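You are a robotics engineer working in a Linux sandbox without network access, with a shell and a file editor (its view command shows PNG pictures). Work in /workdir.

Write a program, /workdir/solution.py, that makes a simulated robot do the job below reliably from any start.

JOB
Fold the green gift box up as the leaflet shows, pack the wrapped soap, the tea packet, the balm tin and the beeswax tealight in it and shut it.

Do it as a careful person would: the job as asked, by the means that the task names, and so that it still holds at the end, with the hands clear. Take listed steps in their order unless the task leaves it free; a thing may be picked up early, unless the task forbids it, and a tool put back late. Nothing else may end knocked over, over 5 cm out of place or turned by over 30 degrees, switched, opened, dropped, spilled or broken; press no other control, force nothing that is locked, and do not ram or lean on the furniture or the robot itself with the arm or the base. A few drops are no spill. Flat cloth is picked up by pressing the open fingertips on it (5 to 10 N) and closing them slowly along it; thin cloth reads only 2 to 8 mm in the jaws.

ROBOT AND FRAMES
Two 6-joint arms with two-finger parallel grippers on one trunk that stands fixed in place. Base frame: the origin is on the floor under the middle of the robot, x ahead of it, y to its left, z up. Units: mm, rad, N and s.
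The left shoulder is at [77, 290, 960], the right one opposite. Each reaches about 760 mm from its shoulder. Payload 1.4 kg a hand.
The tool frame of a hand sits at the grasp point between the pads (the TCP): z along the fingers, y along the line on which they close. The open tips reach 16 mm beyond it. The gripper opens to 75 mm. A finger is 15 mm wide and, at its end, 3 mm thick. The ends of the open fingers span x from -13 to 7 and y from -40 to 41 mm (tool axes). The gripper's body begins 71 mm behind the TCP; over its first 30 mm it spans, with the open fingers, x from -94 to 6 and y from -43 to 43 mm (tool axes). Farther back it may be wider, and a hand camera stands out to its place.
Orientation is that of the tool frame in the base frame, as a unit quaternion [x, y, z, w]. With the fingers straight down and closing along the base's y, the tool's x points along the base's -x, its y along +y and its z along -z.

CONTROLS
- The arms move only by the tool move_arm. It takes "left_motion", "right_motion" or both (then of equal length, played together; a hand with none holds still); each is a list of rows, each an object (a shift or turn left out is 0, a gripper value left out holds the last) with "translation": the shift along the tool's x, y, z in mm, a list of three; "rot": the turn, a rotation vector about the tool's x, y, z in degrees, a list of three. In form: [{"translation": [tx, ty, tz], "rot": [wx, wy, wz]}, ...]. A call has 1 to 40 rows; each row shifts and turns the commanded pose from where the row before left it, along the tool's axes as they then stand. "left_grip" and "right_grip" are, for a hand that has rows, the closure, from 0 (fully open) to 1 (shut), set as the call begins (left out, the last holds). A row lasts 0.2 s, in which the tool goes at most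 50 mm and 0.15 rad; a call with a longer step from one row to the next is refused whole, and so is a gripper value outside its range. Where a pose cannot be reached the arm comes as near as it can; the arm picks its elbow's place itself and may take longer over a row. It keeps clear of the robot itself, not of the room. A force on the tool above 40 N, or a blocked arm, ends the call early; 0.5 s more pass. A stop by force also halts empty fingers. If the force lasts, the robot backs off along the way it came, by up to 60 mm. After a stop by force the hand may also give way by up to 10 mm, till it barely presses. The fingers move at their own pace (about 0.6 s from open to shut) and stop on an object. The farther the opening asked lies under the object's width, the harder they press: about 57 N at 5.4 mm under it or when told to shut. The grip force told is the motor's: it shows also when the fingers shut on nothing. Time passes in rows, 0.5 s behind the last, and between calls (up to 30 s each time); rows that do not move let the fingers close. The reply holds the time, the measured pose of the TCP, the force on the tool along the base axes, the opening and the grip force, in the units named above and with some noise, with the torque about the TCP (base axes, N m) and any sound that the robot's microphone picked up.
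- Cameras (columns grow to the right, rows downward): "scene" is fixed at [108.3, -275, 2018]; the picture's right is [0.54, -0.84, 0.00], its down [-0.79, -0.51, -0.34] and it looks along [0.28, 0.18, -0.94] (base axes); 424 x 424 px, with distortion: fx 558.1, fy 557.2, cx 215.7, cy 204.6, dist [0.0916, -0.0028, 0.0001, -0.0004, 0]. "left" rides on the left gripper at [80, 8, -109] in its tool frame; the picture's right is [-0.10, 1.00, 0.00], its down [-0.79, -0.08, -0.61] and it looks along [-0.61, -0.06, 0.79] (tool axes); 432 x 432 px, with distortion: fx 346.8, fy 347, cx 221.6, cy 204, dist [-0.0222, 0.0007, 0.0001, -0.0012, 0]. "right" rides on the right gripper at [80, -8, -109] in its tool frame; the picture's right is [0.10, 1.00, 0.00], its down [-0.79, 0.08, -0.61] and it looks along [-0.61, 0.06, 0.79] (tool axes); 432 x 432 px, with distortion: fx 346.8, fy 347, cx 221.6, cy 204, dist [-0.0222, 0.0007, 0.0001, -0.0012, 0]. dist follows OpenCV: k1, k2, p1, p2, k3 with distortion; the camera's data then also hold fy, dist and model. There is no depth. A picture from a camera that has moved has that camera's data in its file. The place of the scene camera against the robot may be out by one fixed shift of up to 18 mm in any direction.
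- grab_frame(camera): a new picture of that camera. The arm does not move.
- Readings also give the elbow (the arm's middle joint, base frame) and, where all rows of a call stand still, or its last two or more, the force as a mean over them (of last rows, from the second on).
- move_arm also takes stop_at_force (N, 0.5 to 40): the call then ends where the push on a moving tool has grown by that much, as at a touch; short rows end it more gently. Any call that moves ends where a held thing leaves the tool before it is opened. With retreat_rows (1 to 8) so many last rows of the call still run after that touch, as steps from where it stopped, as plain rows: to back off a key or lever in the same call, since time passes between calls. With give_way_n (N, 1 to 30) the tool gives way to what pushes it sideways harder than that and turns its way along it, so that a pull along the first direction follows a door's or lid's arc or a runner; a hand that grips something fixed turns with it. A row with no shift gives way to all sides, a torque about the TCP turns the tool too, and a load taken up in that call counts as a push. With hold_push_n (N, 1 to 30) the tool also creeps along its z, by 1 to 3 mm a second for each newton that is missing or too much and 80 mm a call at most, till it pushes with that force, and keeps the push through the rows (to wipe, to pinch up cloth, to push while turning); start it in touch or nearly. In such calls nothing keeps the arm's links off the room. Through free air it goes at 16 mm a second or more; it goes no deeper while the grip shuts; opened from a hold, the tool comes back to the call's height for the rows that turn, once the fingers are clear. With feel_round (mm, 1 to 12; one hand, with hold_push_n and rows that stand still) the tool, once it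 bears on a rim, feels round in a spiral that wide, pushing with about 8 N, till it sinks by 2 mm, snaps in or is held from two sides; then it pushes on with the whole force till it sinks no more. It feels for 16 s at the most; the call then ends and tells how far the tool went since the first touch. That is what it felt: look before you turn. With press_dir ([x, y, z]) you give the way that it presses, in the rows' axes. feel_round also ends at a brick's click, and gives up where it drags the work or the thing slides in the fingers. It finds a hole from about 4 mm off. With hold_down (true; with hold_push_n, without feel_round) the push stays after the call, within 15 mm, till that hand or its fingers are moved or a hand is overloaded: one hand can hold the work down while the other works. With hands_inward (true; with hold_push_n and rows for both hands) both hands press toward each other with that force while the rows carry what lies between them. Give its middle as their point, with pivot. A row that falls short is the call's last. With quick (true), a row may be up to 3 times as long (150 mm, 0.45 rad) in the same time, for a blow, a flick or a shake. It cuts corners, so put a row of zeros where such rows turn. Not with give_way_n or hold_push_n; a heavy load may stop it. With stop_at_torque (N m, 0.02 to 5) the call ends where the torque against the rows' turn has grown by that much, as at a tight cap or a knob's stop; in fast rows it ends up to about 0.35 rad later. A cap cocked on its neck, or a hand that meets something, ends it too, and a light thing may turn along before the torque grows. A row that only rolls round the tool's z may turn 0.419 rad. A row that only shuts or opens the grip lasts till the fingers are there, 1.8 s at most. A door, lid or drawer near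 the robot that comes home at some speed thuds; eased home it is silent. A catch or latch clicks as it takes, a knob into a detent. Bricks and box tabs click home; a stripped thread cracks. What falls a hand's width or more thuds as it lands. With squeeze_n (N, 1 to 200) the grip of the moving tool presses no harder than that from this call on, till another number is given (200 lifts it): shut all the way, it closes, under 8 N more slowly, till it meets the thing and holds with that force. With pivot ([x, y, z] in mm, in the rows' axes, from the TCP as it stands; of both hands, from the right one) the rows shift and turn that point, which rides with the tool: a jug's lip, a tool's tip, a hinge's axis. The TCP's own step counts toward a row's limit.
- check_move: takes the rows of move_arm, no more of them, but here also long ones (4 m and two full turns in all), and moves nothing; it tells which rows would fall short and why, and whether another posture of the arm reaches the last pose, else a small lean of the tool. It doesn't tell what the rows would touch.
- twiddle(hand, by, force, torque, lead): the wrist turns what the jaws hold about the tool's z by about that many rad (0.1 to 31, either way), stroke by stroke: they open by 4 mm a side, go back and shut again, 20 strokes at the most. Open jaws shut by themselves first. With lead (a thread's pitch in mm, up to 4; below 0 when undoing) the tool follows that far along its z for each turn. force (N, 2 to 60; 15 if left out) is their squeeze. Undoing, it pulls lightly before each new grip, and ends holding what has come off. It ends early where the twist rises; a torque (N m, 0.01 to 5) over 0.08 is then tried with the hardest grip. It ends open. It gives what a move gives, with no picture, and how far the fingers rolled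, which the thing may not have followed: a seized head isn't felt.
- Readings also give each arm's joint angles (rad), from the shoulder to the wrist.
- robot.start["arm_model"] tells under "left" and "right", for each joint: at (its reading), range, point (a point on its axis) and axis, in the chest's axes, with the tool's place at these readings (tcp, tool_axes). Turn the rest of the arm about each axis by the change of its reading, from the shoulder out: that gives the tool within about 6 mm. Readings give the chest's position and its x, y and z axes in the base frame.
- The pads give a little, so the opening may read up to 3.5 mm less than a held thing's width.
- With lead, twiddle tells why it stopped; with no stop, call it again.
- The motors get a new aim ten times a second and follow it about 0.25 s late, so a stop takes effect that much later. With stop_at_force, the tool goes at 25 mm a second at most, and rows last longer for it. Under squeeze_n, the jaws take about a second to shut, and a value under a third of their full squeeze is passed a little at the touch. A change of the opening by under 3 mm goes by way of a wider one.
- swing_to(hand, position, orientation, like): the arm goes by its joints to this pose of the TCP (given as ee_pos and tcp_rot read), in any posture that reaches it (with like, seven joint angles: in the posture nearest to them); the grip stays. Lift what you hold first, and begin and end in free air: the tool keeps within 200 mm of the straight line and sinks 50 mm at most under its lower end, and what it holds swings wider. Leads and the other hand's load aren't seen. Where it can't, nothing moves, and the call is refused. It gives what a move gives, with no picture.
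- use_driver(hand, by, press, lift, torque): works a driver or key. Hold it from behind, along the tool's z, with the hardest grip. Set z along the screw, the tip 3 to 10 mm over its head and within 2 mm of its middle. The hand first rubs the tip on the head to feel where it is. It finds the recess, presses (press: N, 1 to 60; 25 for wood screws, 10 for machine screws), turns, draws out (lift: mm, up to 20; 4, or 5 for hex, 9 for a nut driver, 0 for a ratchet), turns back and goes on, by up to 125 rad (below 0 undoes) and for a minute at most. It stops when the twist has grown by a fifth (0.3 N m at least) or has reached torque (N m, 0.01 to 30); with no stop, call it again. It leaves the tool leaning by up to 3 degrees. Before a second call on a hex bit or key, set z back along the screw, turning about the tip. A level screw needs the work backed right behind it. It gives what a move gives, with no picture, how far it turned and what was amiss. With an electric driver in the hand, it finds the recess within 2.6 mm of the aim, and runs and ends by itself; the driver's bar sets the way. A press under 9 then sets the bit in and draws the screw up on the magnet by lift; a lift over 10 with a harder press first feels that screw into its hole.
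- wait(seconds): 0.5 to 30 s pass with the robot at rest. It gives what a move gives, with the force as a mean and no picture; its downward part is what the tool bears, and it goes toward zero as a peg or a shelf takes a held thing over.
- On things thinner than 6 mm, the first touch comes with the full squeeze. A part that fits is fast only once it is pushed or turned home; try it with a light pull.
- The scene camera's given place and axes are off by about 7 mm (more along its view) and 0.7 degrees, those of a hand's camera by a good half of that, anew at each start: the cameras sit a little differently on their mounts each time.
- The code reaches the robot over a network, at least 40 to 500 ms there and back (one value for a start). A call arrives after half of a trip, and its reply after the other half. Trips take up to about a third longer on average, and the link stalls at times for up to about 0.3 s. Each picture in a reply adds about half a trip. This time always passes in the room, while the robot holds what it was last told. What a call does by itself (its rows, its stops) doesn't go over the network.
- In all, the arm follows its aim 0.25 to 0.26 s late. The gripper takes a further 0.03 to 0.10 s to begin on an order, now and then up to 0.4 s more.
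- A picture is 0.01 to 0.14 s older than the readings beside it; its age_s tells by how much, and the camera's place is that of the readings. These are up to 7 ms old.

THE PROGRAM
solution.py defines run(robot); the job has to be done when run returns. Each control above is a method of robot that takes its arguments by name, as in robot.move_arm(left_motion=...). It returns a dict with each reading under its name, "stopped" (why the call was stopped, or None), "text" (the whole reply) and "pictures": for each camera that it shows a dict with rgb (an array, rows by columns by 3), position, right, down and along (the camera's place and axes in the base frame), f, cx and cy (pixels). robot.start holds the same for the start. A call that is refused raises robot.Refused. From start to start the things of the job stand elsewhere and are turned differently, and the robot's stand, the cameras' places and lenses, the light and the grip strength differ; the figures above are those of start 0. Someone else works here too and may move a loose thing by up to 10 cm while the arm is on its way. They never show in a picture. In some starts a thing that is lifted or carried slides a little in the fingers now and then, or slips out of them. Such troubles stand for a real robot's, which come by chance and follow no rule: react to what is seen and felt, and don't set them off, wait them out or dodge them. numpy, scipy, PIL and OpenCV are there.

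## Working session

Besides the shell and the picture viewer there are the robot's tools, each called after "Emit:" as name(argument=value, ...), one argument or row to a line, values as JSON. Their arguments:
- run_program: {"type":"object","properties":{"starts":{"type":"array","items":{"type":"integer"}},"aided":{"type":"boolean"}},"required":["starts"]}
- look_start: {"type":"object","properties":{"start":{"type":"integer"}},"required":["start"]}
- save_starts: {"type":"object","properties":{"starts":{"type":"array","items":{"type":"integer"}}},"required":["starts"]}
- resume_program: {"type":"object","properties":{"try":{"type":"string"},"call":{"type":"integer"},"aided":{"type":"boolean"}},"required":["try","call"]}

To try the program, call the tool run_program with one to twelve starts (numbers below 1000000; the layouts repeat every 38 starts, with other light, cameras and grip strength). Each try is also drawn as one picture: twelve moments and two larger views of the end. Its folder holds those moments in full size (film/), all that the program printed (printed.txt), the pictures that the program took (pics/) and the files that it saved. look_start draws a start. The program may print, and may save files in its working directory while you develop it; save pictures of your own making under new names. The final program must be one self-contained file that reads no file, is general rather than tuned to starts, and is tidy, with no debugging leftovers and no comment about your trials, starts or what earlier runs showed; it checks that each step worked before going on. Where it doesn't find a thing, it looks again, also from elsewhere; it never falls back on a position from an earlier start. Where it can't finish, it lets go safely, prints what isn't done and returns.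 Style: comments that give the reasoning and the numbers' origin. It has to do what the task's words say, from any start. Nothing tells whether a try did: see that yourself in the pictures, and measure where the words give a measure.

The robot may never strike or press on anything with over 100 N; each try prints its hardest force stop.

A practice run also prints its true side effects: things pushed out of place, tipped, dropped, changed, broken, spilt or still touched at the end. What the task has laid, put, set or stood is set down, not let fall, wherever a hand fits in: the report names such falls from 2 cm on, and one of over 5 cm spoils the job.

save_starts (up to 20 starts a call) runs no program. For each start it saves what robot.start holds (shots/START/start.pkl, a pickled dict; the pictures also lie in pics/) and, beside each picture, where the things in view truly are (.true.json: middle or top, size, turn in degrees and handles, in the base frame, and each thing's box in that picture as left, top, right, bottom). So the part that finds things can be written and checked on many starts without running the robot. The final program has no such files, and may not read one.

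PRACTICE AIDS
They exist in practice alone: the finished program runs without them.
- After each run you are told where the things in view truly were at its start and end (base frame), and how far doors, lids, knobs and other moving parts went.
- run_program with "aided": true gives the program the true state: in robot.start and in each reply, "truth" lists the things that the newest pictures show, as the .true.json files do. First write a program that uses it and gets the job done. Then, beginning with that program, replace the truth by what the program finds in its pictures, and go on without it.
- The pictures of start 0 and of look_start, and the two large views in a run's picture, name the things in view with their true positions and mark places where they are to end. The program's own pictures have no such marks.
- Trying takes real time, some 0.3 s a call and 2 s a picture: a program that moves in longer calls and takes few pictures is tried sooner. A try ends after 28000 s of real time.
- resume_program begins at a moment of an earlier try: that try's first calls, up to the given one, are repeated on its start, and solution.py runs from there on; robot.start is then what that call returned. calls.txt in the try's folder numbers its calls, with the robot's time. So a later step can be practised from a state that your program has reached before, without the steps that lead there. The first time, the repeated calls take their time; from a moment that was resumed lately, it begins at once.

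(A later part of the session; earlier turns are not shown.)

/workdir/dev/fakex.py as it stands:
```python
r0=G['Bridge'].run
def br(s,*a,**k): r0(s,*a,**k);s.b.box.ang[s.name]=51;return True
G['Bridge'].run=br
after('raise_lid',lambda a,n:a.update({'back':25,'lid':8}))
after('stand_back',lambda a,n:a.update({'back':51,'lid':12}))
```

```bash
cd /workdir; cat src/z_a.py src/z_debug.py; echo ------; cat /tmp/z_x1.py; echo -----; cat res2.py mk2.sh; echo ----; cat /tmp/sub.py /tmp/lib.py /tmp/steps.py
```

```text
RESUME, MAX_STEPS = None, 99

# ---- debugging only
CHEAT = True
plain_print = print


def print(*a):
    plain_print(*a)
    if not str(a[0])[0].isdigit():
        LOG['lines'].append(' '.join(str(x) for x in (LOG['n'], 'say') + a))


TRUE = {'left side': 'side-', 'right side': 'side+', 'left front ear': 'front ear-', 'right front ear': 'front ear+', 'left back ear': 'back ear-', 'right back ear': 'back ear+',
        'front wall': 'front', 'wall top': 'top', 'inner wall': 'inner', 'back wall': 'back', 'lid': 'lid', 'lid flap': 'flap', 'left lid wing': 'wing-', 'right lid wing': 'wing+',
        'green gift box': 'box', 'wrapped soap': 'soap', 'beeswax tealight': 'tealight'}
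LOG = dict(n=0, move=0, snaps=[], states={}, fits=[], truth={}, t0=time.process_time(), lines=[], moves=[])


def dbg(*a):
    line = ' '.join(str(x) for x in (LOG['n'],) + a).replace('np.float64', '')
    LOG['tail'] = line
    LOG['lines'].append(line)
    if line.split(' ')[1] in ('end', 'note'):
        print(line)


def truth_angles(names=None):
    T = LOG['truth']
    return ' '.join('%s %.0f' % (n, T[n]['now']) for n in (names or CREASES) if n in T and (names or abs(T[n]['now']) > 2))


def dbg_at(rig, text, *names):
    dbg('  ' + text, '|', truth_angles(names))


def dbg_gift(rig, name, text, p):
    t = LOG['truth'].get(name)
    dbg('  %s %s' % (name, text), p, '|', t and (t['centre'], t['yaw'], t['tilt']))


def dbg_found(name, gift, count):
    t = LOG['truth'].get(name)
    dbg('  gift', name, count, find_gift.score, gift and gift.p, gift and round(gift.yaw), '|', t and (t['centre'], t['yaw']))
    if not gift and t and count == 1 and CHEAT:
        return Gift(name, [*t['centre'][:2], TABLE + CARD * (t['centre'][2] > 740.5)], t['yaw'])
    return gift


def dbg_box(rig, box, spread, share):
    T = LOG['truth']
    LOG['fits'].append(dict(n=LOG['n'], guess=box_state(rig.box), expected=dict(rig.expected), fit=box_state(box), share=share, truth=dict(T)))
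    err = ''
    if 'box' in T:
        err = 'off %s %.0f ' % ((box.p - T['box']['centre'])[:2].round(), wrap(box.yaw - T['box']['yaw']))
        err += ' '.join('%s=%.0f' % (n, T[n]['now']) for n in CREASES if n in T and abs(T[n]['now'] - box.angles[n]) > 3)
    shown = [n for n in CREASES if n in rig.expected or abs(box.angles[n] - rig.box.angles[n]) > 4]
    dbg('box %.2f' % share, box.p[:2].round(), '%.0f' % box.yaw, ' '.join('%s %.0f' % (n, box.angles[n]) for n in shown), '|', err)


def dbg_state(rig):
    return dict(n=LOG['move'], errors={h: a.errors.copy() for h, a in rig.arms.items()}, cams={h: {k: v for k, v in vars(c).items() if k != 'arm'} for h, c in rig.cameras.items()},
                room=(rig.room.near, rig.room.right, rig.room.heights.astype(np.int16)), box=rig.box and box_state(rig.box), gifts={n: (g.p, g.yaw) for n, g in rig.gifts.items()}, tried=dict(rig.tried))


def dbg_save(rig):
    LOG['states'][LOG['move']] = dbg_state(rig)
    dbg('  state', LOG['move'], 'cpu %.0f' % (time.process_time() - LOG['t0']))
    dbg_dump()


def dbg_dump():
    pickle.dump(LOG, open('log.pkl', 'wb'))
    open('lines.txt', 'w').write('\n'.join(LOG['lines']) + '\n')


def dbg_restore(robot, S):
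    rig = Rig.__new__(Rig)
    rig.robot, rig.reply, rig.arms, rig.cameras = robot, robot.start, {h: Arm(h, robot.start) for h in HANDS}, {}
    for h in HANDS:
        rig.arms[h].errors = S['errors'][h]
        rig.cameras[h] = Camera.__new__(Camera)
        vars(rig.cameras[h]).update(S['cams'][h], arm=rig.arms[h])
    rig.room = Room()
    rig.room.near, rig.room.right = S['room'][:2]
    rig.room.set_heights(S['room'][2].astype(float))
    rig.box, rig.gifts, rig.tried, rig.expected = box_from(S['box']), {n: Gift(n, *g) for n, g in S['gifts'].items()}, Counter(S['tried']), {}
    return rig


class Spy:
    def __init__(self, robot):
        self.robot, self.start, self.Refused = robot, robot.start, robot.Refused

    def __getattr__(self, name):
        def call(**k):
            r = getattr(self.robot, name)(**k)
            LOG['n'] += 1
            if name != 'grab_frame':
                LOG['move'] = LOG['n']
                LOG['moves'].append((LOG['n'], {k: v for k, v in r.items() if k not in ('pictures', 'truth', 'text')}))
            LOG['truth'].update({TRUE.get(n, n): t for t in r.get('truth', []) for n in [t['name'].replace('green gift box ', '')]})
            for x in r['text'].split('\n'):
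                if 'heard' in x or 'out of reach' in x:
                    dbg('  ' + x[:150])
            if r.get('stopped'):
                dbg('stopped', r['stopped'][:120])
            return r
        return call


plain_snap, plain_run = Rig.snap, run


def spy_snap(rig, hand):
    view = plain_snap(rig, hand)
    LOG['snaps'].append(dict(n=LOG['n'], hand=hand, opening=view.opening, play=view.play, in_the_way=view.in_the_way, truth=dict(LOG['truth'])))
    return view


Rig.snap = spy_snap


def run(robot):
    robot = Spy(robot)
    try:
        if RESUME:
            import base64, zlib
            S = pickle.loads(zlib.decompress(base64.b64decode(RESUME)))
            LOG['n'] = LOG['move'] = S['n']
            rig = dbg_restore(robot, S)
            rig.recover_commands(HANDS)
            try:
                do_job(rig)
                print('done')
            except GiveUp as e:
                print('Not done', e)
                rig.let_go()
            rig.travel(HOME)
        else:
            plain_run(robot)
    except StopHere:
        pass
    finally:
        dbg('end', truth_angles(), 'cpu %.0f' % (time.process_time() - LOG['t0']))
        dbg_dump()


class StopHere(Exception):
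    pass


plain_advance = advance


def advance(rig):
    LOG['steps'] = LOG.get('steps', 0) + 1
    LOG['same'] = LOG.get('same', 0) + 1 if LOG.get('tried') == dict(rig.tried) else 0
    LOG['tried'] = dict(rig.tried)
    if LOG['steps'] > MAX_STEPS or LOG['same'] > 1:
        dbg_save(rig)
        raise StopHere
    return plain_advance(rig)
------

def plain_run(robot):
    rig = Rig(robot)
    get_bearings(rig)
    dbg_save(rig)
    for k in range(2):
        try:
            work(rig, Overfold(rig.box, 'top', 155))
            dbg('note', 'top', truth_angles())
            break
        except Trouble as t:
            print('Trouble', t)
            rig.let_go()
    for name in GIFT_SHAPES:
        try:
            park(rig, name, rig.gifts[name].p[None])
        except Trouble as t:
            print('Trouble', t)
            rig.let_go()
    rig.travel(HOME)
-----
# usage: res2.py MAX_STEPS [run call [python edits of S]]
import sys,pickle,base64,zlib,glob
R=None
if len(sys.argv)>2:
    S=pickle.load(open(glob.glob(f'/workdir/runs/{sys.argv[2]}*/log.pkl')[0],'rb'))['states'][int(sys.argv[3])]
    if len(sys.argv)>4: exec(sys.argv[4])
    R=base64.b64encode(zlib.compress(pickle.dumps(S))).decode()
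open('/workdir/src/z_a.py','w').write('\nRESUME, MAX_STEPS = %r, %s\n'%(R,sys.argv[1]))
#!/bin/bash
# usage: mk2.sh [final]   builds solution.py from src
cd /workdir; cat src/[a-y]_*.py > /tmp/all.py
if [ "$1" = final ]; then grep -v '#DBG' /tmp/all.py > solution.py; else cat /tmp/all.py src/z_*.py > solution.py; fi
python3 -m py_compile solution.py
----
def sub(f,old,new,n=1):
    p='/workdir/src/'+f;s=open(p).read();assert s.count(old)>=1,(f,old);open(p,'w').write(s.replace(old,new) if n==0 else s.replace(old,new,n))
def between(f,a,b,new):
    p='/workdir/src/'+f;s=open(p).read();i=s.index(a);j=s.index(b,i) if b else len(s);open(p,'w').write(s[:i]+new+s[j:])
import os;os.environ['OMP_NUM_THREADS']='1'
import sys,glob,json,pickle,time
from PIL import Image
for f in sorted(glob.glob('/workdir/src/[a-y]_*.py')): exec(compile(open(f).read(),f,'exec'))
np.set_printoptions(precision=2,suppress=True,linewidth=200)
def grid(ims,cols,out='/tmp/m.png'):
    h=max(i.shape[0] for i in ims);w=max(i.shape[1] for i in ims)
    W=np.zeros((h*((len(ims)+cols-1)//cols),w*cols,3),np.uint8)
    for k,i in enumerate(ims): W[(k//cols)*h:(k//cols)*h+i.shape[0],(k%cols)*w:(k%cols)*w+i.shape[1]]=i
    Image.fromarray(W).save(out)
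def oldviews(run,start=None):
    L=pickle.load(open(f'/workdir/runs/{run}/log.pkl','rb'))
    st=dict(L[0]['r'],pictures=L[0]['pics']) if start is None else pickle.load(open(f'/workdir/shots/{start}/start.pkl','rb'))
    A={h:Arm(h,st) for h in HANDS};V=[];C={h:Camera(A[h],st['pictures'][h]) for h in HANDS}
    for l in L[1:]:
        if 'left_ee_pos' in l['r']:
            for h in HANDS: A[h].read(l['r']);A[h].command=l['qc'][h]
        h=l['tag'][5:]
        if h in HANDS: v=View(C[h],l['pics'][h],A[OTHER[h]].balls_now());v.n=l['n'];v.truth={t['name']:t for t in l['r'].get('truth',[])};V.append(v)
    return A,V
def overlay(v,box,k=1):
    im=v.rgb.copy();im[v.unknown>0]=im[v.unknown>0]*.6+[0,0,90];im=cv2.resize(im.astype(np.uint8),None,fx=k,fy=k,interpolation=cv2.INTER_CUBIC)
    for n,p in PLATES.items():
        P=box.on(n,p.corners+EZ*CARD)
        if ((P-v.p)@v.axes[:,2]).min()>20: cv2.polylines(im,[(((v.project(P)+.5)*k-.5)*8).astype(np.int32)],True,(255,0,255),1,cv2.LINE_AA,3)
    return im[::-1,::-1]
# compact story of a run: usage steps.py RUN START [from [to]]
import sys,re,glob
d=glob.glob(f'/workdir/runs/{sys.argv[1]}_start{sys.argv[2]}')[0]
T={int(l.split()[0]):float(l.split()[1]) for l in open(d+'/calls.txt') if l[0].isdigit()}
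a,b=(int(x) for x in (sys.argv[3:]+['0','9999'][len(sys.argv)-3:]))
out=[]
for l in open(d+'/lines.txt'):
    n,_,r=l.rstrip().partition(' ');n=int(n)
    if not a<=n<=b: continue
    if r.startswith('plan'): w=r.split("(")[0][5:].replace('Overfold','Ov').replace('FoldEar ','').replace('Lever','Lv').strip();out.append(f'\n{n}/{T.get(n,0):.0f}s {w}'+('L' if "('left" in r else 'R'))
    elif r.startswith('shift'): out.append('shift')
    elif r.startswith('best'): out.append('->'+re.sub(r'[\[\]. ]+',' ',r[10:].split('value')[0]).strip()[:22])
    elif r.startswith('carry'): out.append('carry '+r.split()[1])
    elif r.startswith('pack'): out.append(f'\n{n} '+r)
    elif r.startswith('stopped'): out.append('STOP')
    elif 'out of reach' in r: out.append('cut')
    elif r.startswith('box'): m=re.match(r'box (\S+) \[(.*?)\] (\S+) (.*?)\|',r);out.append('['+m[1][1:]+' '+' '.join(x.rstrip('.') for x in m[2].split())+' '+m[3]+' '+m[4].replace('front ear','fe').replace('back ear','be').strip()+']')
print(' '.join(out))
```

```bash
cd /workdir; cat /tmp/dry.py /tmp/fake.py; cat /tmp/mv2.py; ls start0 start0/pics; ls dev keep; df -h /workdir; free -m
```

```text
# dry run with a perfect robot and perfect sight.  usage: dry.py run[:call] | start N (get_bearings only)
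import os;os.environ['OMP_NUM_THREADS']='1'
import sys,glob,pickle,time,json
os.chdir('/tmp')
exec(compile(open('/workdir/solution.py').read(),'solution.py','exec'))
arg=sys.argv[1]
d=pickle.load(open('/workdir/shots/19/start.pkl','rb'));d.update(truth=[],stopped=None,text='');RIG=[];PICS=d['pictures'];HELD={}
class Fake:
    start=d
    class Refused(Exception): pass
    def move_arm(s,**k):
        rig=RIG[0]
        for h in HANDS:
            if h+'_grip' in k:
                fr=sys._getframe(1);w=0
                while fr:
                    n=fr.f_code.co_qualname
                    if k.get('squeeze_n',200)<50 or k[h+'_grip']==1 and 'squeeze_n' in k: w=max(w,fr.f_locals['width']-1 if n=='carry_gift' else {'FoldEar.perform':2,'Tow.perform':8,'Lever.perform':30}.get(n,0))
                    fr=fr.f_back
                d[h+'_opening']=max(75*(1-k[h+'_grip']),w)
            if h+'_motion' in k:
                p,R=forward(h,rig.arms[h].aim)[:2];d[h+'_ee_pos']=p.tolist();d[h+'_tcp_rot']=Rotation.from_matrix(R).as_quat().tolist()
                assert 0<len(k[h+'_motion'])<=40
                for r in k[h+'_motion']: assert np.linalg.norm(r['translation'])<=50 and np.linalg.norm(r['rot'])*DEG<=0.15
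        LOG['rows']=LOG.get('rows',0)+max(len(k.get(h+'_motion',[])) for h in HANDS)
        return d
    def grab_frame(s,camera):
        a=RIG[0].arms[camera];c=RIG[0].cameras[camera];ax=a.read_axes@c.given[1];LOG['pics']=LOG.get('pics',0)+1
        return dict(text='',pictures={camera:dict(PICS[camera],position=a.read_p+a.read_axes@c.given[0],right=ax[:,0],down=ax[:,1],along=ax[:,2])})
    def swing_to(s,**k): return d
i0=Rig.__init__;r0=dbg_restore
def init(s,r): i0(s,r);RIG.append(s)
Rig.__init__=init
def dbg_restore(robot,S): RIG.append(r0(robot,S));return RIG[0]
def dbg_dump(): open('/tmp/lines.txt','w').write('\n'.join(LOG['lines']))
if arg!='start':
    import base64,zlib
    run_,_,call=arg.partition(':');St=pickle.load(open(glob.glob(f'/workdir/runs/{run_}*/log.pkl')[0],'rb'))['states'];S=St[int(call) if call else min(St)]
    RESUME=base64.b64encode(zlib.compress(pickle.dumps(S)));MAX_STEPS=int(sys.argv[2]) if len(sys.argv)>2 else 99
    def measure_box(views,guess,unsure): return guess,np.zeros(20),0.9
    def confirm_box(rig,hand): rig.snap(hand)
    def dbg_box(*a): pass
    def note_gift(rig,name,views,middle=None,reach=0): return rig.gifts[name]
    def settle_together(*a): pass
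    e0=Overfold.raise_edge
    Overfold.raise_edge=lambda *a:e0(*a) or True
    MOST_TRIES=3;rest_angle=lambda a:0.62*(a-13)
else:
    def search_box(*a): return Box([396,-121],9),80000
    f0=fit_boxes
    def fit_boxes(g,reaches,*a,**k): f0(g,reaches[:1],*a,**k);[setattr(x,'errors',np.zeros(18)) for x in RIG[0].arms.values()];return [(g[0][0],None,.9)]
    def seek_gift(*a): pass
run(Fake());print('rows',LOG.get('rows'),'pics',LOG.get('pics'))
# dry run: checks reach and clearances only
import sys,pickle,glob,json,time
import numpy as np
from scipy.spatial.transform import Rotation as Rot
src=open('/workdir/solution.py').read();G={};exec(src,G)
st=int(sys.argv[1]);d=pickle.load(open(f'/workdir/shots/{st}/start.pkl','rb'))
if G.get('RESUME'): d=pickle.load(open('/tmp/resume.pkl','rb'))
d['truth']=[];d['stopped']=None;d['text']=''
P={h:G['fk'](h,np.array(G['RESUME']['arms'][h][0]) if G.get('RESUME') else np.array(d[h+'_joint angles'])[G['JI']]) for h in('left','right')};N=[0];rig=[]
class R:
    start=d
    class Refused(Exception): pass
    def move_arm(s,**k):
        N[0]+=1;b=rig[0]
        for h in P:
            if h+'_grip' in k: d[h+'_opening']=max(75*(1-k[h+'_grip']),60 if k.get('squeeze_n',200)<30 else 0)
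            if h+'_motion' in k:
                q=b.arm[h].qd;qq=np.zeros(7);qq[G['JI']]=q;d[h+'_joint angles']=qq.tolist();p,Rm=G['fk'](h,q);d[h+'_ee_pos']=p.tolist();d[h+'_tcp_rot']=Rot.from_matrix(Rm).as_quat().tolist()
                for r in k[h+'_motion']: assert np.linalg.norm(r['translation'])<=50 and np.linalg.norm(r['rot'])*G['D']<=0.15
        return d
    def grab_frame(s,**k): return d
    def swing_to(s,**k): return d
    def wait(s,**k): return d
Rig=G['Rig'];i0=Rig.__init__
def init(s,*a,**k): i0(s,*a,**k);rig.append(s)
Rig.__init__=init;Rig.save=lambda s:None;Rig.know=lambda *a:None;Rig.settle_all=lambda *a,**k:None
def after(f,fn):
    g=G[f]
    def w(b,n=None,*a,**k):
        r=g(b,n,*a,**k) if n else g(b,*a,**k);fn(b.box.ang,n);return r
    G[f]=w
after('overfold',lambda a,n:a.update({n:47 if n=='front' else 86,**({'fear'+n[-1]:-20,'bear'+n[-1]:-20} if n[0]=='s' else {})}));after('ear',lambda a,n:a.update({n:88}))
exec(open('/workdir/dev/fakex.py').read())
t=time.time();G['run'](R());print('calls',N[0],'cpu %.0f'%(time.time()-t))
# usage: mv2.py RUN START hand from to : true-ish tip in box frame etc.
exec(open('/tmp/lib.py').read())
np.set_printoptions(precision=0)
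L=pickle.load(open(f'/workdir/runs/{sys.argv[1]}_start{sys.argv[2]}/log.pkl','rb'));M=dict(L['moves']);h=sys.argv[3];a0,b0=int(sys.argv[4]),int(sys.argv[5])
S=L['states'][max(k for k in L['states'] if k<=a0)];box=box_from(S['box'])
for n in range(a0,b0+1):
    if n not in M: continue
    r=M[n];a=Arm(h,r);a.errors=S['errors'][h];P=a.pose();B=a.balls_now();low=B[47:,2]-B[47:,3]-TABLE
    print(n,'t%.0f'%r['t'],'tip',a.where(TIP),'local',box.local(a.where(TIP)),'z',100*P.axes[:,2]@box.axes,'x',100*P.axes[:,0]@box.axes,'F',a.force@box.axes,'op %.1f'%a.opening,'low %.0f'%low.min(),'STOP' if r['stopped'] else '')
start0:
pics

start0/pics:
000_left.json
000_left.png
000_right.json
000_right.png
000_scene.json
000_scene.png
dev:
bot0.py
bot1.py
br.py
cal0.py
cam.py
col.py
e1.py
e10.py
e11.py
e12.py
e13.py
e14.py
e15.py
e16.py
e17.py
e2.py
e3.py
e4.py
e5.py
e6.py
e7.py
e8.py
e9.py
f1.py
f2.py
f3.py
fakex.py
fit0.py
kin.py
model.py
off.py
plan.py
res.py
rig.py
s1.py
skills.py

keep:
dev_0530
src_1230
Filesystem      Size  Used Avail Use% Mounted on
/dev/vda        252G  2.1G   80G   3% /
               total        used        free      shared  buff/cache   available
Mem:            3984         323        3695          13         179        3661
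Swap:              0           0           0
```

```bash
cd /workdir; cp /tmp/z_x1.py src/z_x.py; ./mk2.sh; tail -25 solution.py
```

```text
    LOG['tried'] = dict(rig.tried)
    if LOG['steps'] > MAX_STEPS or LOG['same'] > 1:
        dbg_save(rig)
        raise StopHere
    return plain_advance(rig)

def plain_run(robot):
    rig = Rig(robot)
    get_bearings(rig)
    dbg_save(rig)
    for k in range(2):
        try:
            work(rig, Overfold(rig.box, 'top', 155))
            dbg('note', 'top', truth_angles())
            break
        except Trouble as t:
            print('Trouble', t)
            rig.let_go()
    for name in GIFT_SHAPES:
        try:
            park(rig, name, rig.gifts[name].p[None])
        except Trouble as t:
            print('Trouble', t)
            rig.let_go()
    rig.travel(HOME)
```

View /workdir/start0/pics/000_scene.png

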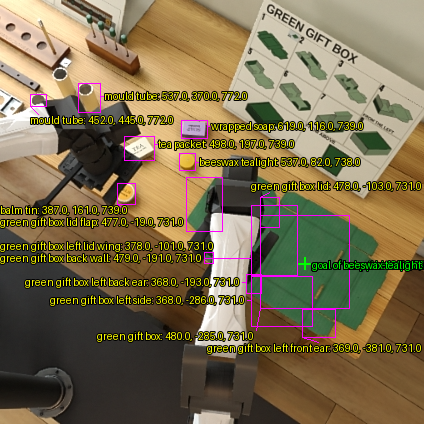

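Emit:
run_program(
  starts=[1,3,5,7],
  aided=true,
)

```text
start 1: the program ran to its end; ended at 415 s after 218 calls; force stops 0; side effects: mould tube3 tipped; mould tube3 was pushed out of place; picture: runs/060_start1/film.png
truly, at the start (base frame, mm): green gift box middle [502.0, -274.0, 731.0], turned 8.0 degrees; wrapped soap middle [524.0, 108.0, 739.0], turned -61.0 degrees; green gift box inside top [502.0, -272.0, 733.0], turned 8.0 degrees; tea packet middle [604.0, 319.0, 739.0], turned -101.0 degrees; balm tin middle [389.0, 166.0, 739.0], turned -170.0 degrees; beeswax tealight middle [610.0, 92.0, 738.0], turned -51.0 degrees; mould tube middle [452.0, 495.0, 772.0], turned -90.0 degrees; mould tube middle [452.0, 420.0, 772.0], turned -90.0 degrees; green gift box left back ear middle [380.0, -196.0, 731.0], turned to 0.0 degrees (shut 90.0, open 0.0); green gift box left side middle [392.0, -288.0, 731.0], turned to 0.0 degrees (shut 90.0, open 0.0); green gift box left lid wing middle [378.0, -103.0, 731.0], turned to 0.0 degrees (shut 90.0, open 0.0); mould tube middle [537.0, 495.0, 772.0], turned -90.0 degrees; green gift box back wall middle [490.0, -181.0, 731.0], turned to -0.0 degrees (shut 90.0, open 0.0); mould tube middle [537.0, 420.0, 772.0], turned -90.0 degrees; pouring pan middle [422.0, 700.0, 737.0], turned -90.0 degrees; green gift box lid middle [478.0, -93.0, 731.0], turned to -0.0 degrees (shut 90.0, open 0.0)
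truly, at the end (base frame, mm): green gift box middle [413.0, -140.0, 732.0], turned -16.0 degrees; wrapped soap middle [605.0, 404.0, 739.0], turned 31.0 degrees; green gift box inside top [414.0, -139.0, 733.0], turned -16.0 degrees; tea packet middle [500.0, 273.0, 739.0], turned 0.0 degrees; balm tin middle [391.0, 233.0, 739.0], turned -170.0 degrees; beeswax tealight middle [603.0, 299.0, 738.0], turned -31.0 degrees; green gift box inner wall middle [371.0, -283.0, 732.0], turned to -0.0 degrees (shut 90.0, open 0.0); green gift box wall top middle [379.0, -257.0, 732.0], turned to -0.1 degrees (shut 90.0, open 0.0); green gift box left front ear middle [280.0, -200.0, 732.0], turned to -0.0 degrees (shut 90.0, open 0.0); mould tube middle [452.0, 420.0, 772.0], turned -90.0 degrees; green gift box front wall middle [387.0, -230.0, 732.0], turned to 0.1 degrees (shut 90.0, open 0.0); mould tube middle [450.0, 497.0, 772.0], turned -88.0 degrees; green gift box left side middle [307.0, -109.0, 732.0], turned to 0.2 degrees (shut 90.0, open 0.0); green gift box right front ear middle [493.0, -263.0, 732.0], turned to 0.0 degrees (shut 90.0, open 0.0); mould tube middle [516.0, 454.0, 747.0], turned -135.0 degrees; mould tube middle [537.0, 495.0, 772.0], turned -90.0 degrees
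truly, parts that move: green gift box left back ear turns from 90 (shut) to 0 (open) degrees: 0 at the start, 0 to 0.9 on the way, 0.8 at the end; green gift box left side turns from 90 (shut) to 0 (open) degrees: 0 at the start, 0 to 0.2 on the way, 0.2 at the end; green gift box left lid wing turns from 90 (shut) to 0 (open) degrees: 0 at the start, 0 to 0.3 on the way, 0.3 at the end; green gift box back wall turns from 90 (shut) to 0 (open) degrees: -0 at the start, -0 to 0.4 on the way, -0 at the end; green gift box lid turns from 90 (shut) to 0 (open) degrees: -0 at the start, -0 to 0.1 on the way, 0 at the end; green gift box left front ear turns from 90 (shut) to 0 (open) degrees: -0 at the start, -0 to -0 on the way, -0 at the end; green gift box front wall turns from 90 (shut) to 0 (open) degrees: -0 at the start, -0.3 to 0.1 on the way, 0.1 at the end; green gift box wall top turns from 90 (shut) to 0 (open) degrees: -0 at the start, -0.7 to -0 on the way, -0.1 at the end
Trouble the fingers slip off the edge of the top
Trouble the fingers slip off the edge of the top
218 end  cpu 18

start 3: the program ran to its end; ended at 329 s after 152 calls; force stops 1, the hardest at 40 N; side effects: none; picture: runs/060_start3/film.png
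truly, at the start (base frame, mm): green gift box middle [334.0, -242.0, 731.0], turned 2.0 degrees; wrapped soap middle [422.0, 89.0, 739.0], turned 151.0 degrees; green gift box inside top [334.0, -240.0, 733.0], turned 2.0 degrees; tea packet middle [264.0, 150.0, 739.0], turned 35.0 degrees; balm tin middle [375.0, 215.0, 739.0], turned -152.0 degrees; beeswax tealight middle [328.0, 67.0, 738.0], turned -16.0 degrees; green gift box lid flap middle [325.0, 24.0, 731.0], turned to 0.0 degrees (shut 90.0, open 0.0); green gift box back wall middle [331.0, -148.0, 731.0], turned to -0.0 degrees (shut 90.0, open 0.0); green gift box left back ear middle [220.0, -152.0, 731.0], turned to 0.0 degrees (shut 90.0, open 0.0); green gift box left side middle [223.0, -246.0, 731.0], turned to -0.0 degrees (shut 90.0, open 0.0); green gift box lid middle [328.0, -60.0, 731.0], turned to -0.0 degrees (shut 90.0, open 0.0); green gift box left lid wing middle [228.0, -60.0, 731.0], turned to 0.0 degrees (shut 90.0, open 0.0); green gift box right back ear middle [442.0, -145.0, 731.0], turned to 0.0 degrees (shut 90.0, open 0.0); mould tube middle [302.0, 370.0, 772.0], turned -90.0 degrees; green gift box front wall middle [338.0, -335.0, 731.0], turned to -0.0 degrees (shut 90.0, open 0.0); green gift box right side middle [446.0, -238.0, 731.0], turned to 0.0 degrees (shut 90.0, open 0.0)
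truly, at the end (base frame, mm): green gift box middle [335.0, -241.0, 732.0], turned 2.0 degrees; wrapped soap middle [491.0, 256.0, 739.0], turned 180.0 degrees; green gift box inside top [335.0, -239.0, 733.0], turned 2.0 degrees; tea packet middle [602.0, 213.0, 739.0], turned 90.0 degrees; balm tin middle [458.0, 146.0, 739.0], turned 28.0 degrees; beeswax tealight middle [242.0, 221.0, 738.0], turned 8.0 degrees; mould tube middle [302.0, 370.0, 772.0], turned -90.0 degrees; green gift box inner wall middle [339.0, -360.0, 762.0], turned to 1.5 degrees (shut 90.0, open 0.0); mould tube middle [387.0, 370.0, 772.0], turned -90.0 degrees; mould tube middle [302.0, 445.0, 772.0], turned -90.0 degrees; green gift box left front ear middle [227.0, -340.0, 732.0], turned to 0.0 degrees (shut 90.0, open 0.0); green gift box wall top middle [339.0, -359.0, 735.0], turned to 87.8 degrees (shut 90.0, open 0.0); green gift box front wall middle [338.0, -335.0, 732.0], turned to 0.0 degrees (shut 90.0, open 0.0); mould tube middle [387.0, 445.0, 772.0], turned -90.0 degrees; green gift box left side middle [224.0, -245.0, 732.0], turned to 0.0 degrees (shut 90.0, open 0.0); wick pin middle [532.0, 353.0, 800.0], turned -90.0 degrees
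truly, parts that move: green gift box lid flap turns from 90 (shut) to 0 (open) degrees: 0 at the start, 0 to 0 on the way, 0 at the end; green gift box back wall turns from 90 (shut) to 0 (open) degrees: -0 at the start, -0.3 to -0 on the way, -0 at the end; green gift box left back ear turns from 90 (shut) to 0 (open) degrees: 0 at the start, 0 to 1.2 on the way, 1.2 at the end; green gift box left side turns from 90 (shut) to 0 (open) degrees: -0 at the start, -0 to -0 on the way, 0 at the end; green gift box lid turns from 90 (shut) to 0 (open) degrees: -0 at the start, -0 to 0.3 on the way, 0 at the end; green gift box left lid wing turns from 90 (shut) to 0 (open) degrees: 0 at the start, 0 to 0.2 on the way, 0.2 at the end; green gift box right back ear turns from 90 (shut) to 0 (open) degrees: 0 at the start, 0 to 1.2 on the way, 1.2 at the end; green gift box front wall turns from 90 (shut) to 0 (open) degrees: -0 at the start, -0.1 to 10.1 on the way, 0 at the end
74 note top top 88
152 end top 88 cpu 13

start 5: the program ran to its end; ended at 328 s after 165 calls; force stops 0; side effects: none; picture: runs/060_start5/film.png
truly, at the start (base frame, mm): green gift box middle [380.0, -82.0, 731.0], turned 14.0 degrees; wrapped soap middle [516.0, 149.0, 739.0], turned -24.0 degrees; green gift box inside top [379.0, -81.0, 733.0], turned 14.0 degrees; tea packet middle [337.0, 274.0, 739.0], turned -87.0 degrees; balm tin middle [456.0, 257.0, 739.0], turned -137.0 degrees; beeswax tealight middle [366.0, 406.0, 738.0], turned 63.0 degrees; green gift box left back ear middle [249.0, -19.0, 731.0], turned to 0.0 degrees (shut 90.0, open 0.0); green gift box left lid wing middle [237.0, 72.0, 731.0], turned to 0.0 degrees (shut 90.0, open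 0.0); green gift box back wall middle [357.0, 8.0, 731.0], turned to -0.0 degrees (shut 90.0, open 0.0); green gift box left side middle [272.0, -110.0, 731.0], turned to -0.0 degrees (shut 90.0, open 0.0); green gift box lid middle [335.0, 94.0, 731.0], turned to -0.0 degrees (shut 90.0, open 0.0); green gift box lid flap middle [314.0, 176.0, 731.0], turned to 0.0 degrees (shut 90.0, open 0.0); green gift box right back ear middle [464.0, 35.0, 731.0], turned to 0.0 degrees (shut 90.0, open 0.0); green gift box left front ear middle [296.0, -202.0, 731.0], turned to -0.0 degrees (shut 90.0, open 0.0); green gift box right lid wing middle [431.0, 122.0, 731.0], turned to 0.0 degrees (shut 90.0, open 0.0); green gift box front wall middle [403.0, -173.0, 731.0], turned to -0.0 degrees (shut 90.0, open 0.0)
truly, at the end (base frame, mm): green gift box middle [379.0, -82.0, 732.0], turned 14.0 degrees; wrapped soap middle [612.0, 298.0, 739.0], turned 0.0 degrees; green gift box inside top [379.0, -80.0, 733.0], turned 14.0 degrees; tea packet middle [470.0, 403.0, 739.0], turned 0.0 degrees; balm tin middle [369.0, 400.0, 739.0], turned -50.0 degrees; beeswax tealight middle [575.0, 403.0, 738.0], turned -36.0 degrees; green gift box left front ear middle [295.0, -201.0, 732.0], turned to -0.0 degrees (shut 90.0, open 0.0); mould tube middle [352.0, 520.0, 772.0], turned -90.0 degrees; green gift box lid flap middle [313.0, 176.0, 732.0], turned to 0.0 degrees (shut 90.0, open 0.0); green gift box inner wall middle [416.0, -227.0, 732.0], turned to 0.4 degrees (shut 90.0, open 0.0); green gift box wall top middle [409.0, -200.0, 732.0], turned to 0.3 degrees (shut 90.0, open 0.0); green gift box front wall middle [402.0, -173.0, 732.0], turned to 0.0 degrees (shut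 90.0, open 0.0); mould tube middle [437.0, 520.0, 772.0], turned -90.0 degrees; green gift box left side middle [271.0, -110.0, 732.0], turned to 0.0 degrees (shut 90.0, open 0.0); green gift box lid middle [334.0, 95.0, 731.0], turned to 0.1 degrees (shut 90.0, open 0.0); green gift box right lid wing middle [431.0, 122.0, 732.0], turned to 0.1 degrees (shut 90.0, open 0.0)
truly, parts that move: green gift box left back ear turns from 90 (shut) to 0 (open) degrees: 0 at the start, 0 to 0.7 on the way, 0.6 at the end; green gift box left lid wing turns from 90 (shut) to 0 (open) degrees: 0 at the start, 0 to 0.1 on the way, 0.1 at the end; green gift box back wall turns from 90 (shut) to 0 (open) degrees: -0 at the start, -0.1 to -0 on the way, -0.1 at the end; green gift box left side turns from 90 (shut) to 0 (open) degrees: -0 at the start, -0 to 0.1 on the way, 0 at the end; green gift box lid turns from 90 (shut) to 0 (open) degrees: -0 at the start, -0 to 0.2 on the way, 0.1 at the end; green gift box lid flap turns from 90 (shut) to 0 (open) degrees: 0 at the start, 0 to 0 on the way, 0 at the end; green gift box right back ear turns from 90 (shut) to 0 (open) degrees: 0 at the start, 0 to 0.7 on the way, 0.6 at the end; green gift box left front ear turns from 90 (shut) to 0 (open) degrees: -0 at the start, -0 to -0 on the way, -0 at the end
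Trouble the fingers slip off the edge of the top
Trouble the fingers slip off the edge of the top
165 end  cpu 10

start 7: the program ran to its end; ended at 343 s after 156 calls; force stops 0; side effects: none; picture: runs/060_start7/film.png
truly, at the start (base frame, mm): green gift box middle [515.0, -223.0, 731.0], turned 29.0 degrees; wrapped soap middle [446.0, 348.0, 739.0], turned 72.0 degrees; green gift box inside top [514.0, -221.0, 733.0], turned 29.0 degrees; tea packet middle [561.0, 81.0, 739.0], turned -144.0 degrees; balm tin middle [425.0, 141.0, 739.0], turned -47.0 degrees; beeswax tealight middle [519.0, 248.0, 738.0], turned 114.0 degrees; green gift box left lid wing middle [338.0, -108.0, 731.0], turned to 0.0 degrees (shut 90.0, open 0.0); green gift box lid flap middle [387.0, 11.0, 731.0], turned to 0.0 degrees (shut 90.0, open 0.0); green gift box lid middle [427.0, -63.0, 731.0], turned to -0.0 degrees (shut 90.0, open 0.0); green gift box left back ear middle [373.0, -194.0, 731.0], turned to 0.0 degrees (shut 90.0, open 0.0); mould tube middle [452.0, 495.0, 772.0], turned -90.0 degrees; mould tube middle [452.0, 420.0, 772.0], turned -90.0 degrees; green gift box back wall middle [470.0, -141.0, 731.0], turned to -0.0 degrees (shut 90.0, open 0.0); green gift box right lid wing middle [514.0, -12.0, 731.0], turned to 0.0 degrees (shut 90.0, open 0.0); green gift box left side middle [417.0, -276.0, 731.0], turned to 0.0 degrees (shut 90.0, open 0.0); mould tube middle [537.0, 495.0, 772.0], turned -90.0 degrees
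truly, at the end (base frame, mm): green gift box middle [513.0, -221.0, 732.0], turned 28.0 degrees; wrapped soap middle [615.0, 300.0, 739.0], turned -1.0 degrees; green gift box inside top [512.0, -220.0, 733.0], turned 28.0 degrees; tea packet middle [408.0, 231.0, 739.0], turned 179.0 degrees; balm tin middle [500.0, 301.0, 739.0], turned 13.0 degrees; beeswax tealight middle [396.0, 341.0, 738.0], turned 34.0 degrees; green gift box left side middle [415.0, -274.0, 732.0], turned to 0.0 degrees (shut 90.0, open 0.0); green gift box left back ear middle [371.0, -192.0, 732.0], turned to 0.3 degrees (shut 90.0, open 0.0); green gift box left front ear middle [460.0, -358.0, 732.0], turned to 0.0 degrees (shut 90.0, open 0.0); green gift box left lid wing middle [336.0, -106.0, 732.0], turned to 0.1 degrees (shut 90.0, open 0.0); mould tube middle [537.0, 420.0, 772.0], turned -90.0 degrees; green gift box back wall middle [468.0, -139.0, 732.0], turned to 0.1 degrees (shut 90.0, open 0.0); green gift box front wall middle [557.0, -304.0, 732.0], turned to -0.3 degrees (shut 90.0, open 0.0); green gift box wall top middle [571.0, -328.0, 732.0], turned to 0.1 degrees (shut 90.0, open 0.0); green gift box lid middle [426.0, -61.0, 731.0], turned to 0.0 degrees (shut 90.0, open 0.0); green gift box inner wall middle [584.0, -352.0, 732.0], turned to 0.3 degrees (shut 90.0, open 0.0)
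truly, parts that move: green gift box left lid wing turns from 90 (shut) to 0 (open) degrees: 0 at the start, 0 to 0.1 on the way, 0.1 at the end; green gift box lid flap turns from 90 (shut) to 0 (open) degrees: 0 at the start, 0 to 0 on the way, 0 at the end; green gift box lid turns from 90 (shut) to 0 (open) degrees: -0 at the start, -0 to 0.1 on the way, 0 at the end; green gift box left back ear turns from 90 (shut) to 0 (open) degrees: 0 at the start, 0 to 0.3 on the way, 0.3 at the end; green gift box back wall turns from 90 (shut) to 0 (open) degrees: -0 at the start, -0.1 to 0.2 on the way, 0.1 at the end; green gift box right lid wing turns from 90 (shut) to 0 (open) degrees: 0 at the start, 0 to 0.1 on the way, 0.1 at the end; green gift box left side turns from 90 (shut) to 0 (open) degrees: 0 at the start, 0 to 0 on the way, 0 at the end; green gift box left front ear turns from 90 (shut) to 0 (open) degrees: -0 at the start, -0 to -0 on the way, 0 at the end
Trouble the fingers slip off the edge of the top
Trouble the fingers slip off the edge of the top
156 end  cpu 10
```

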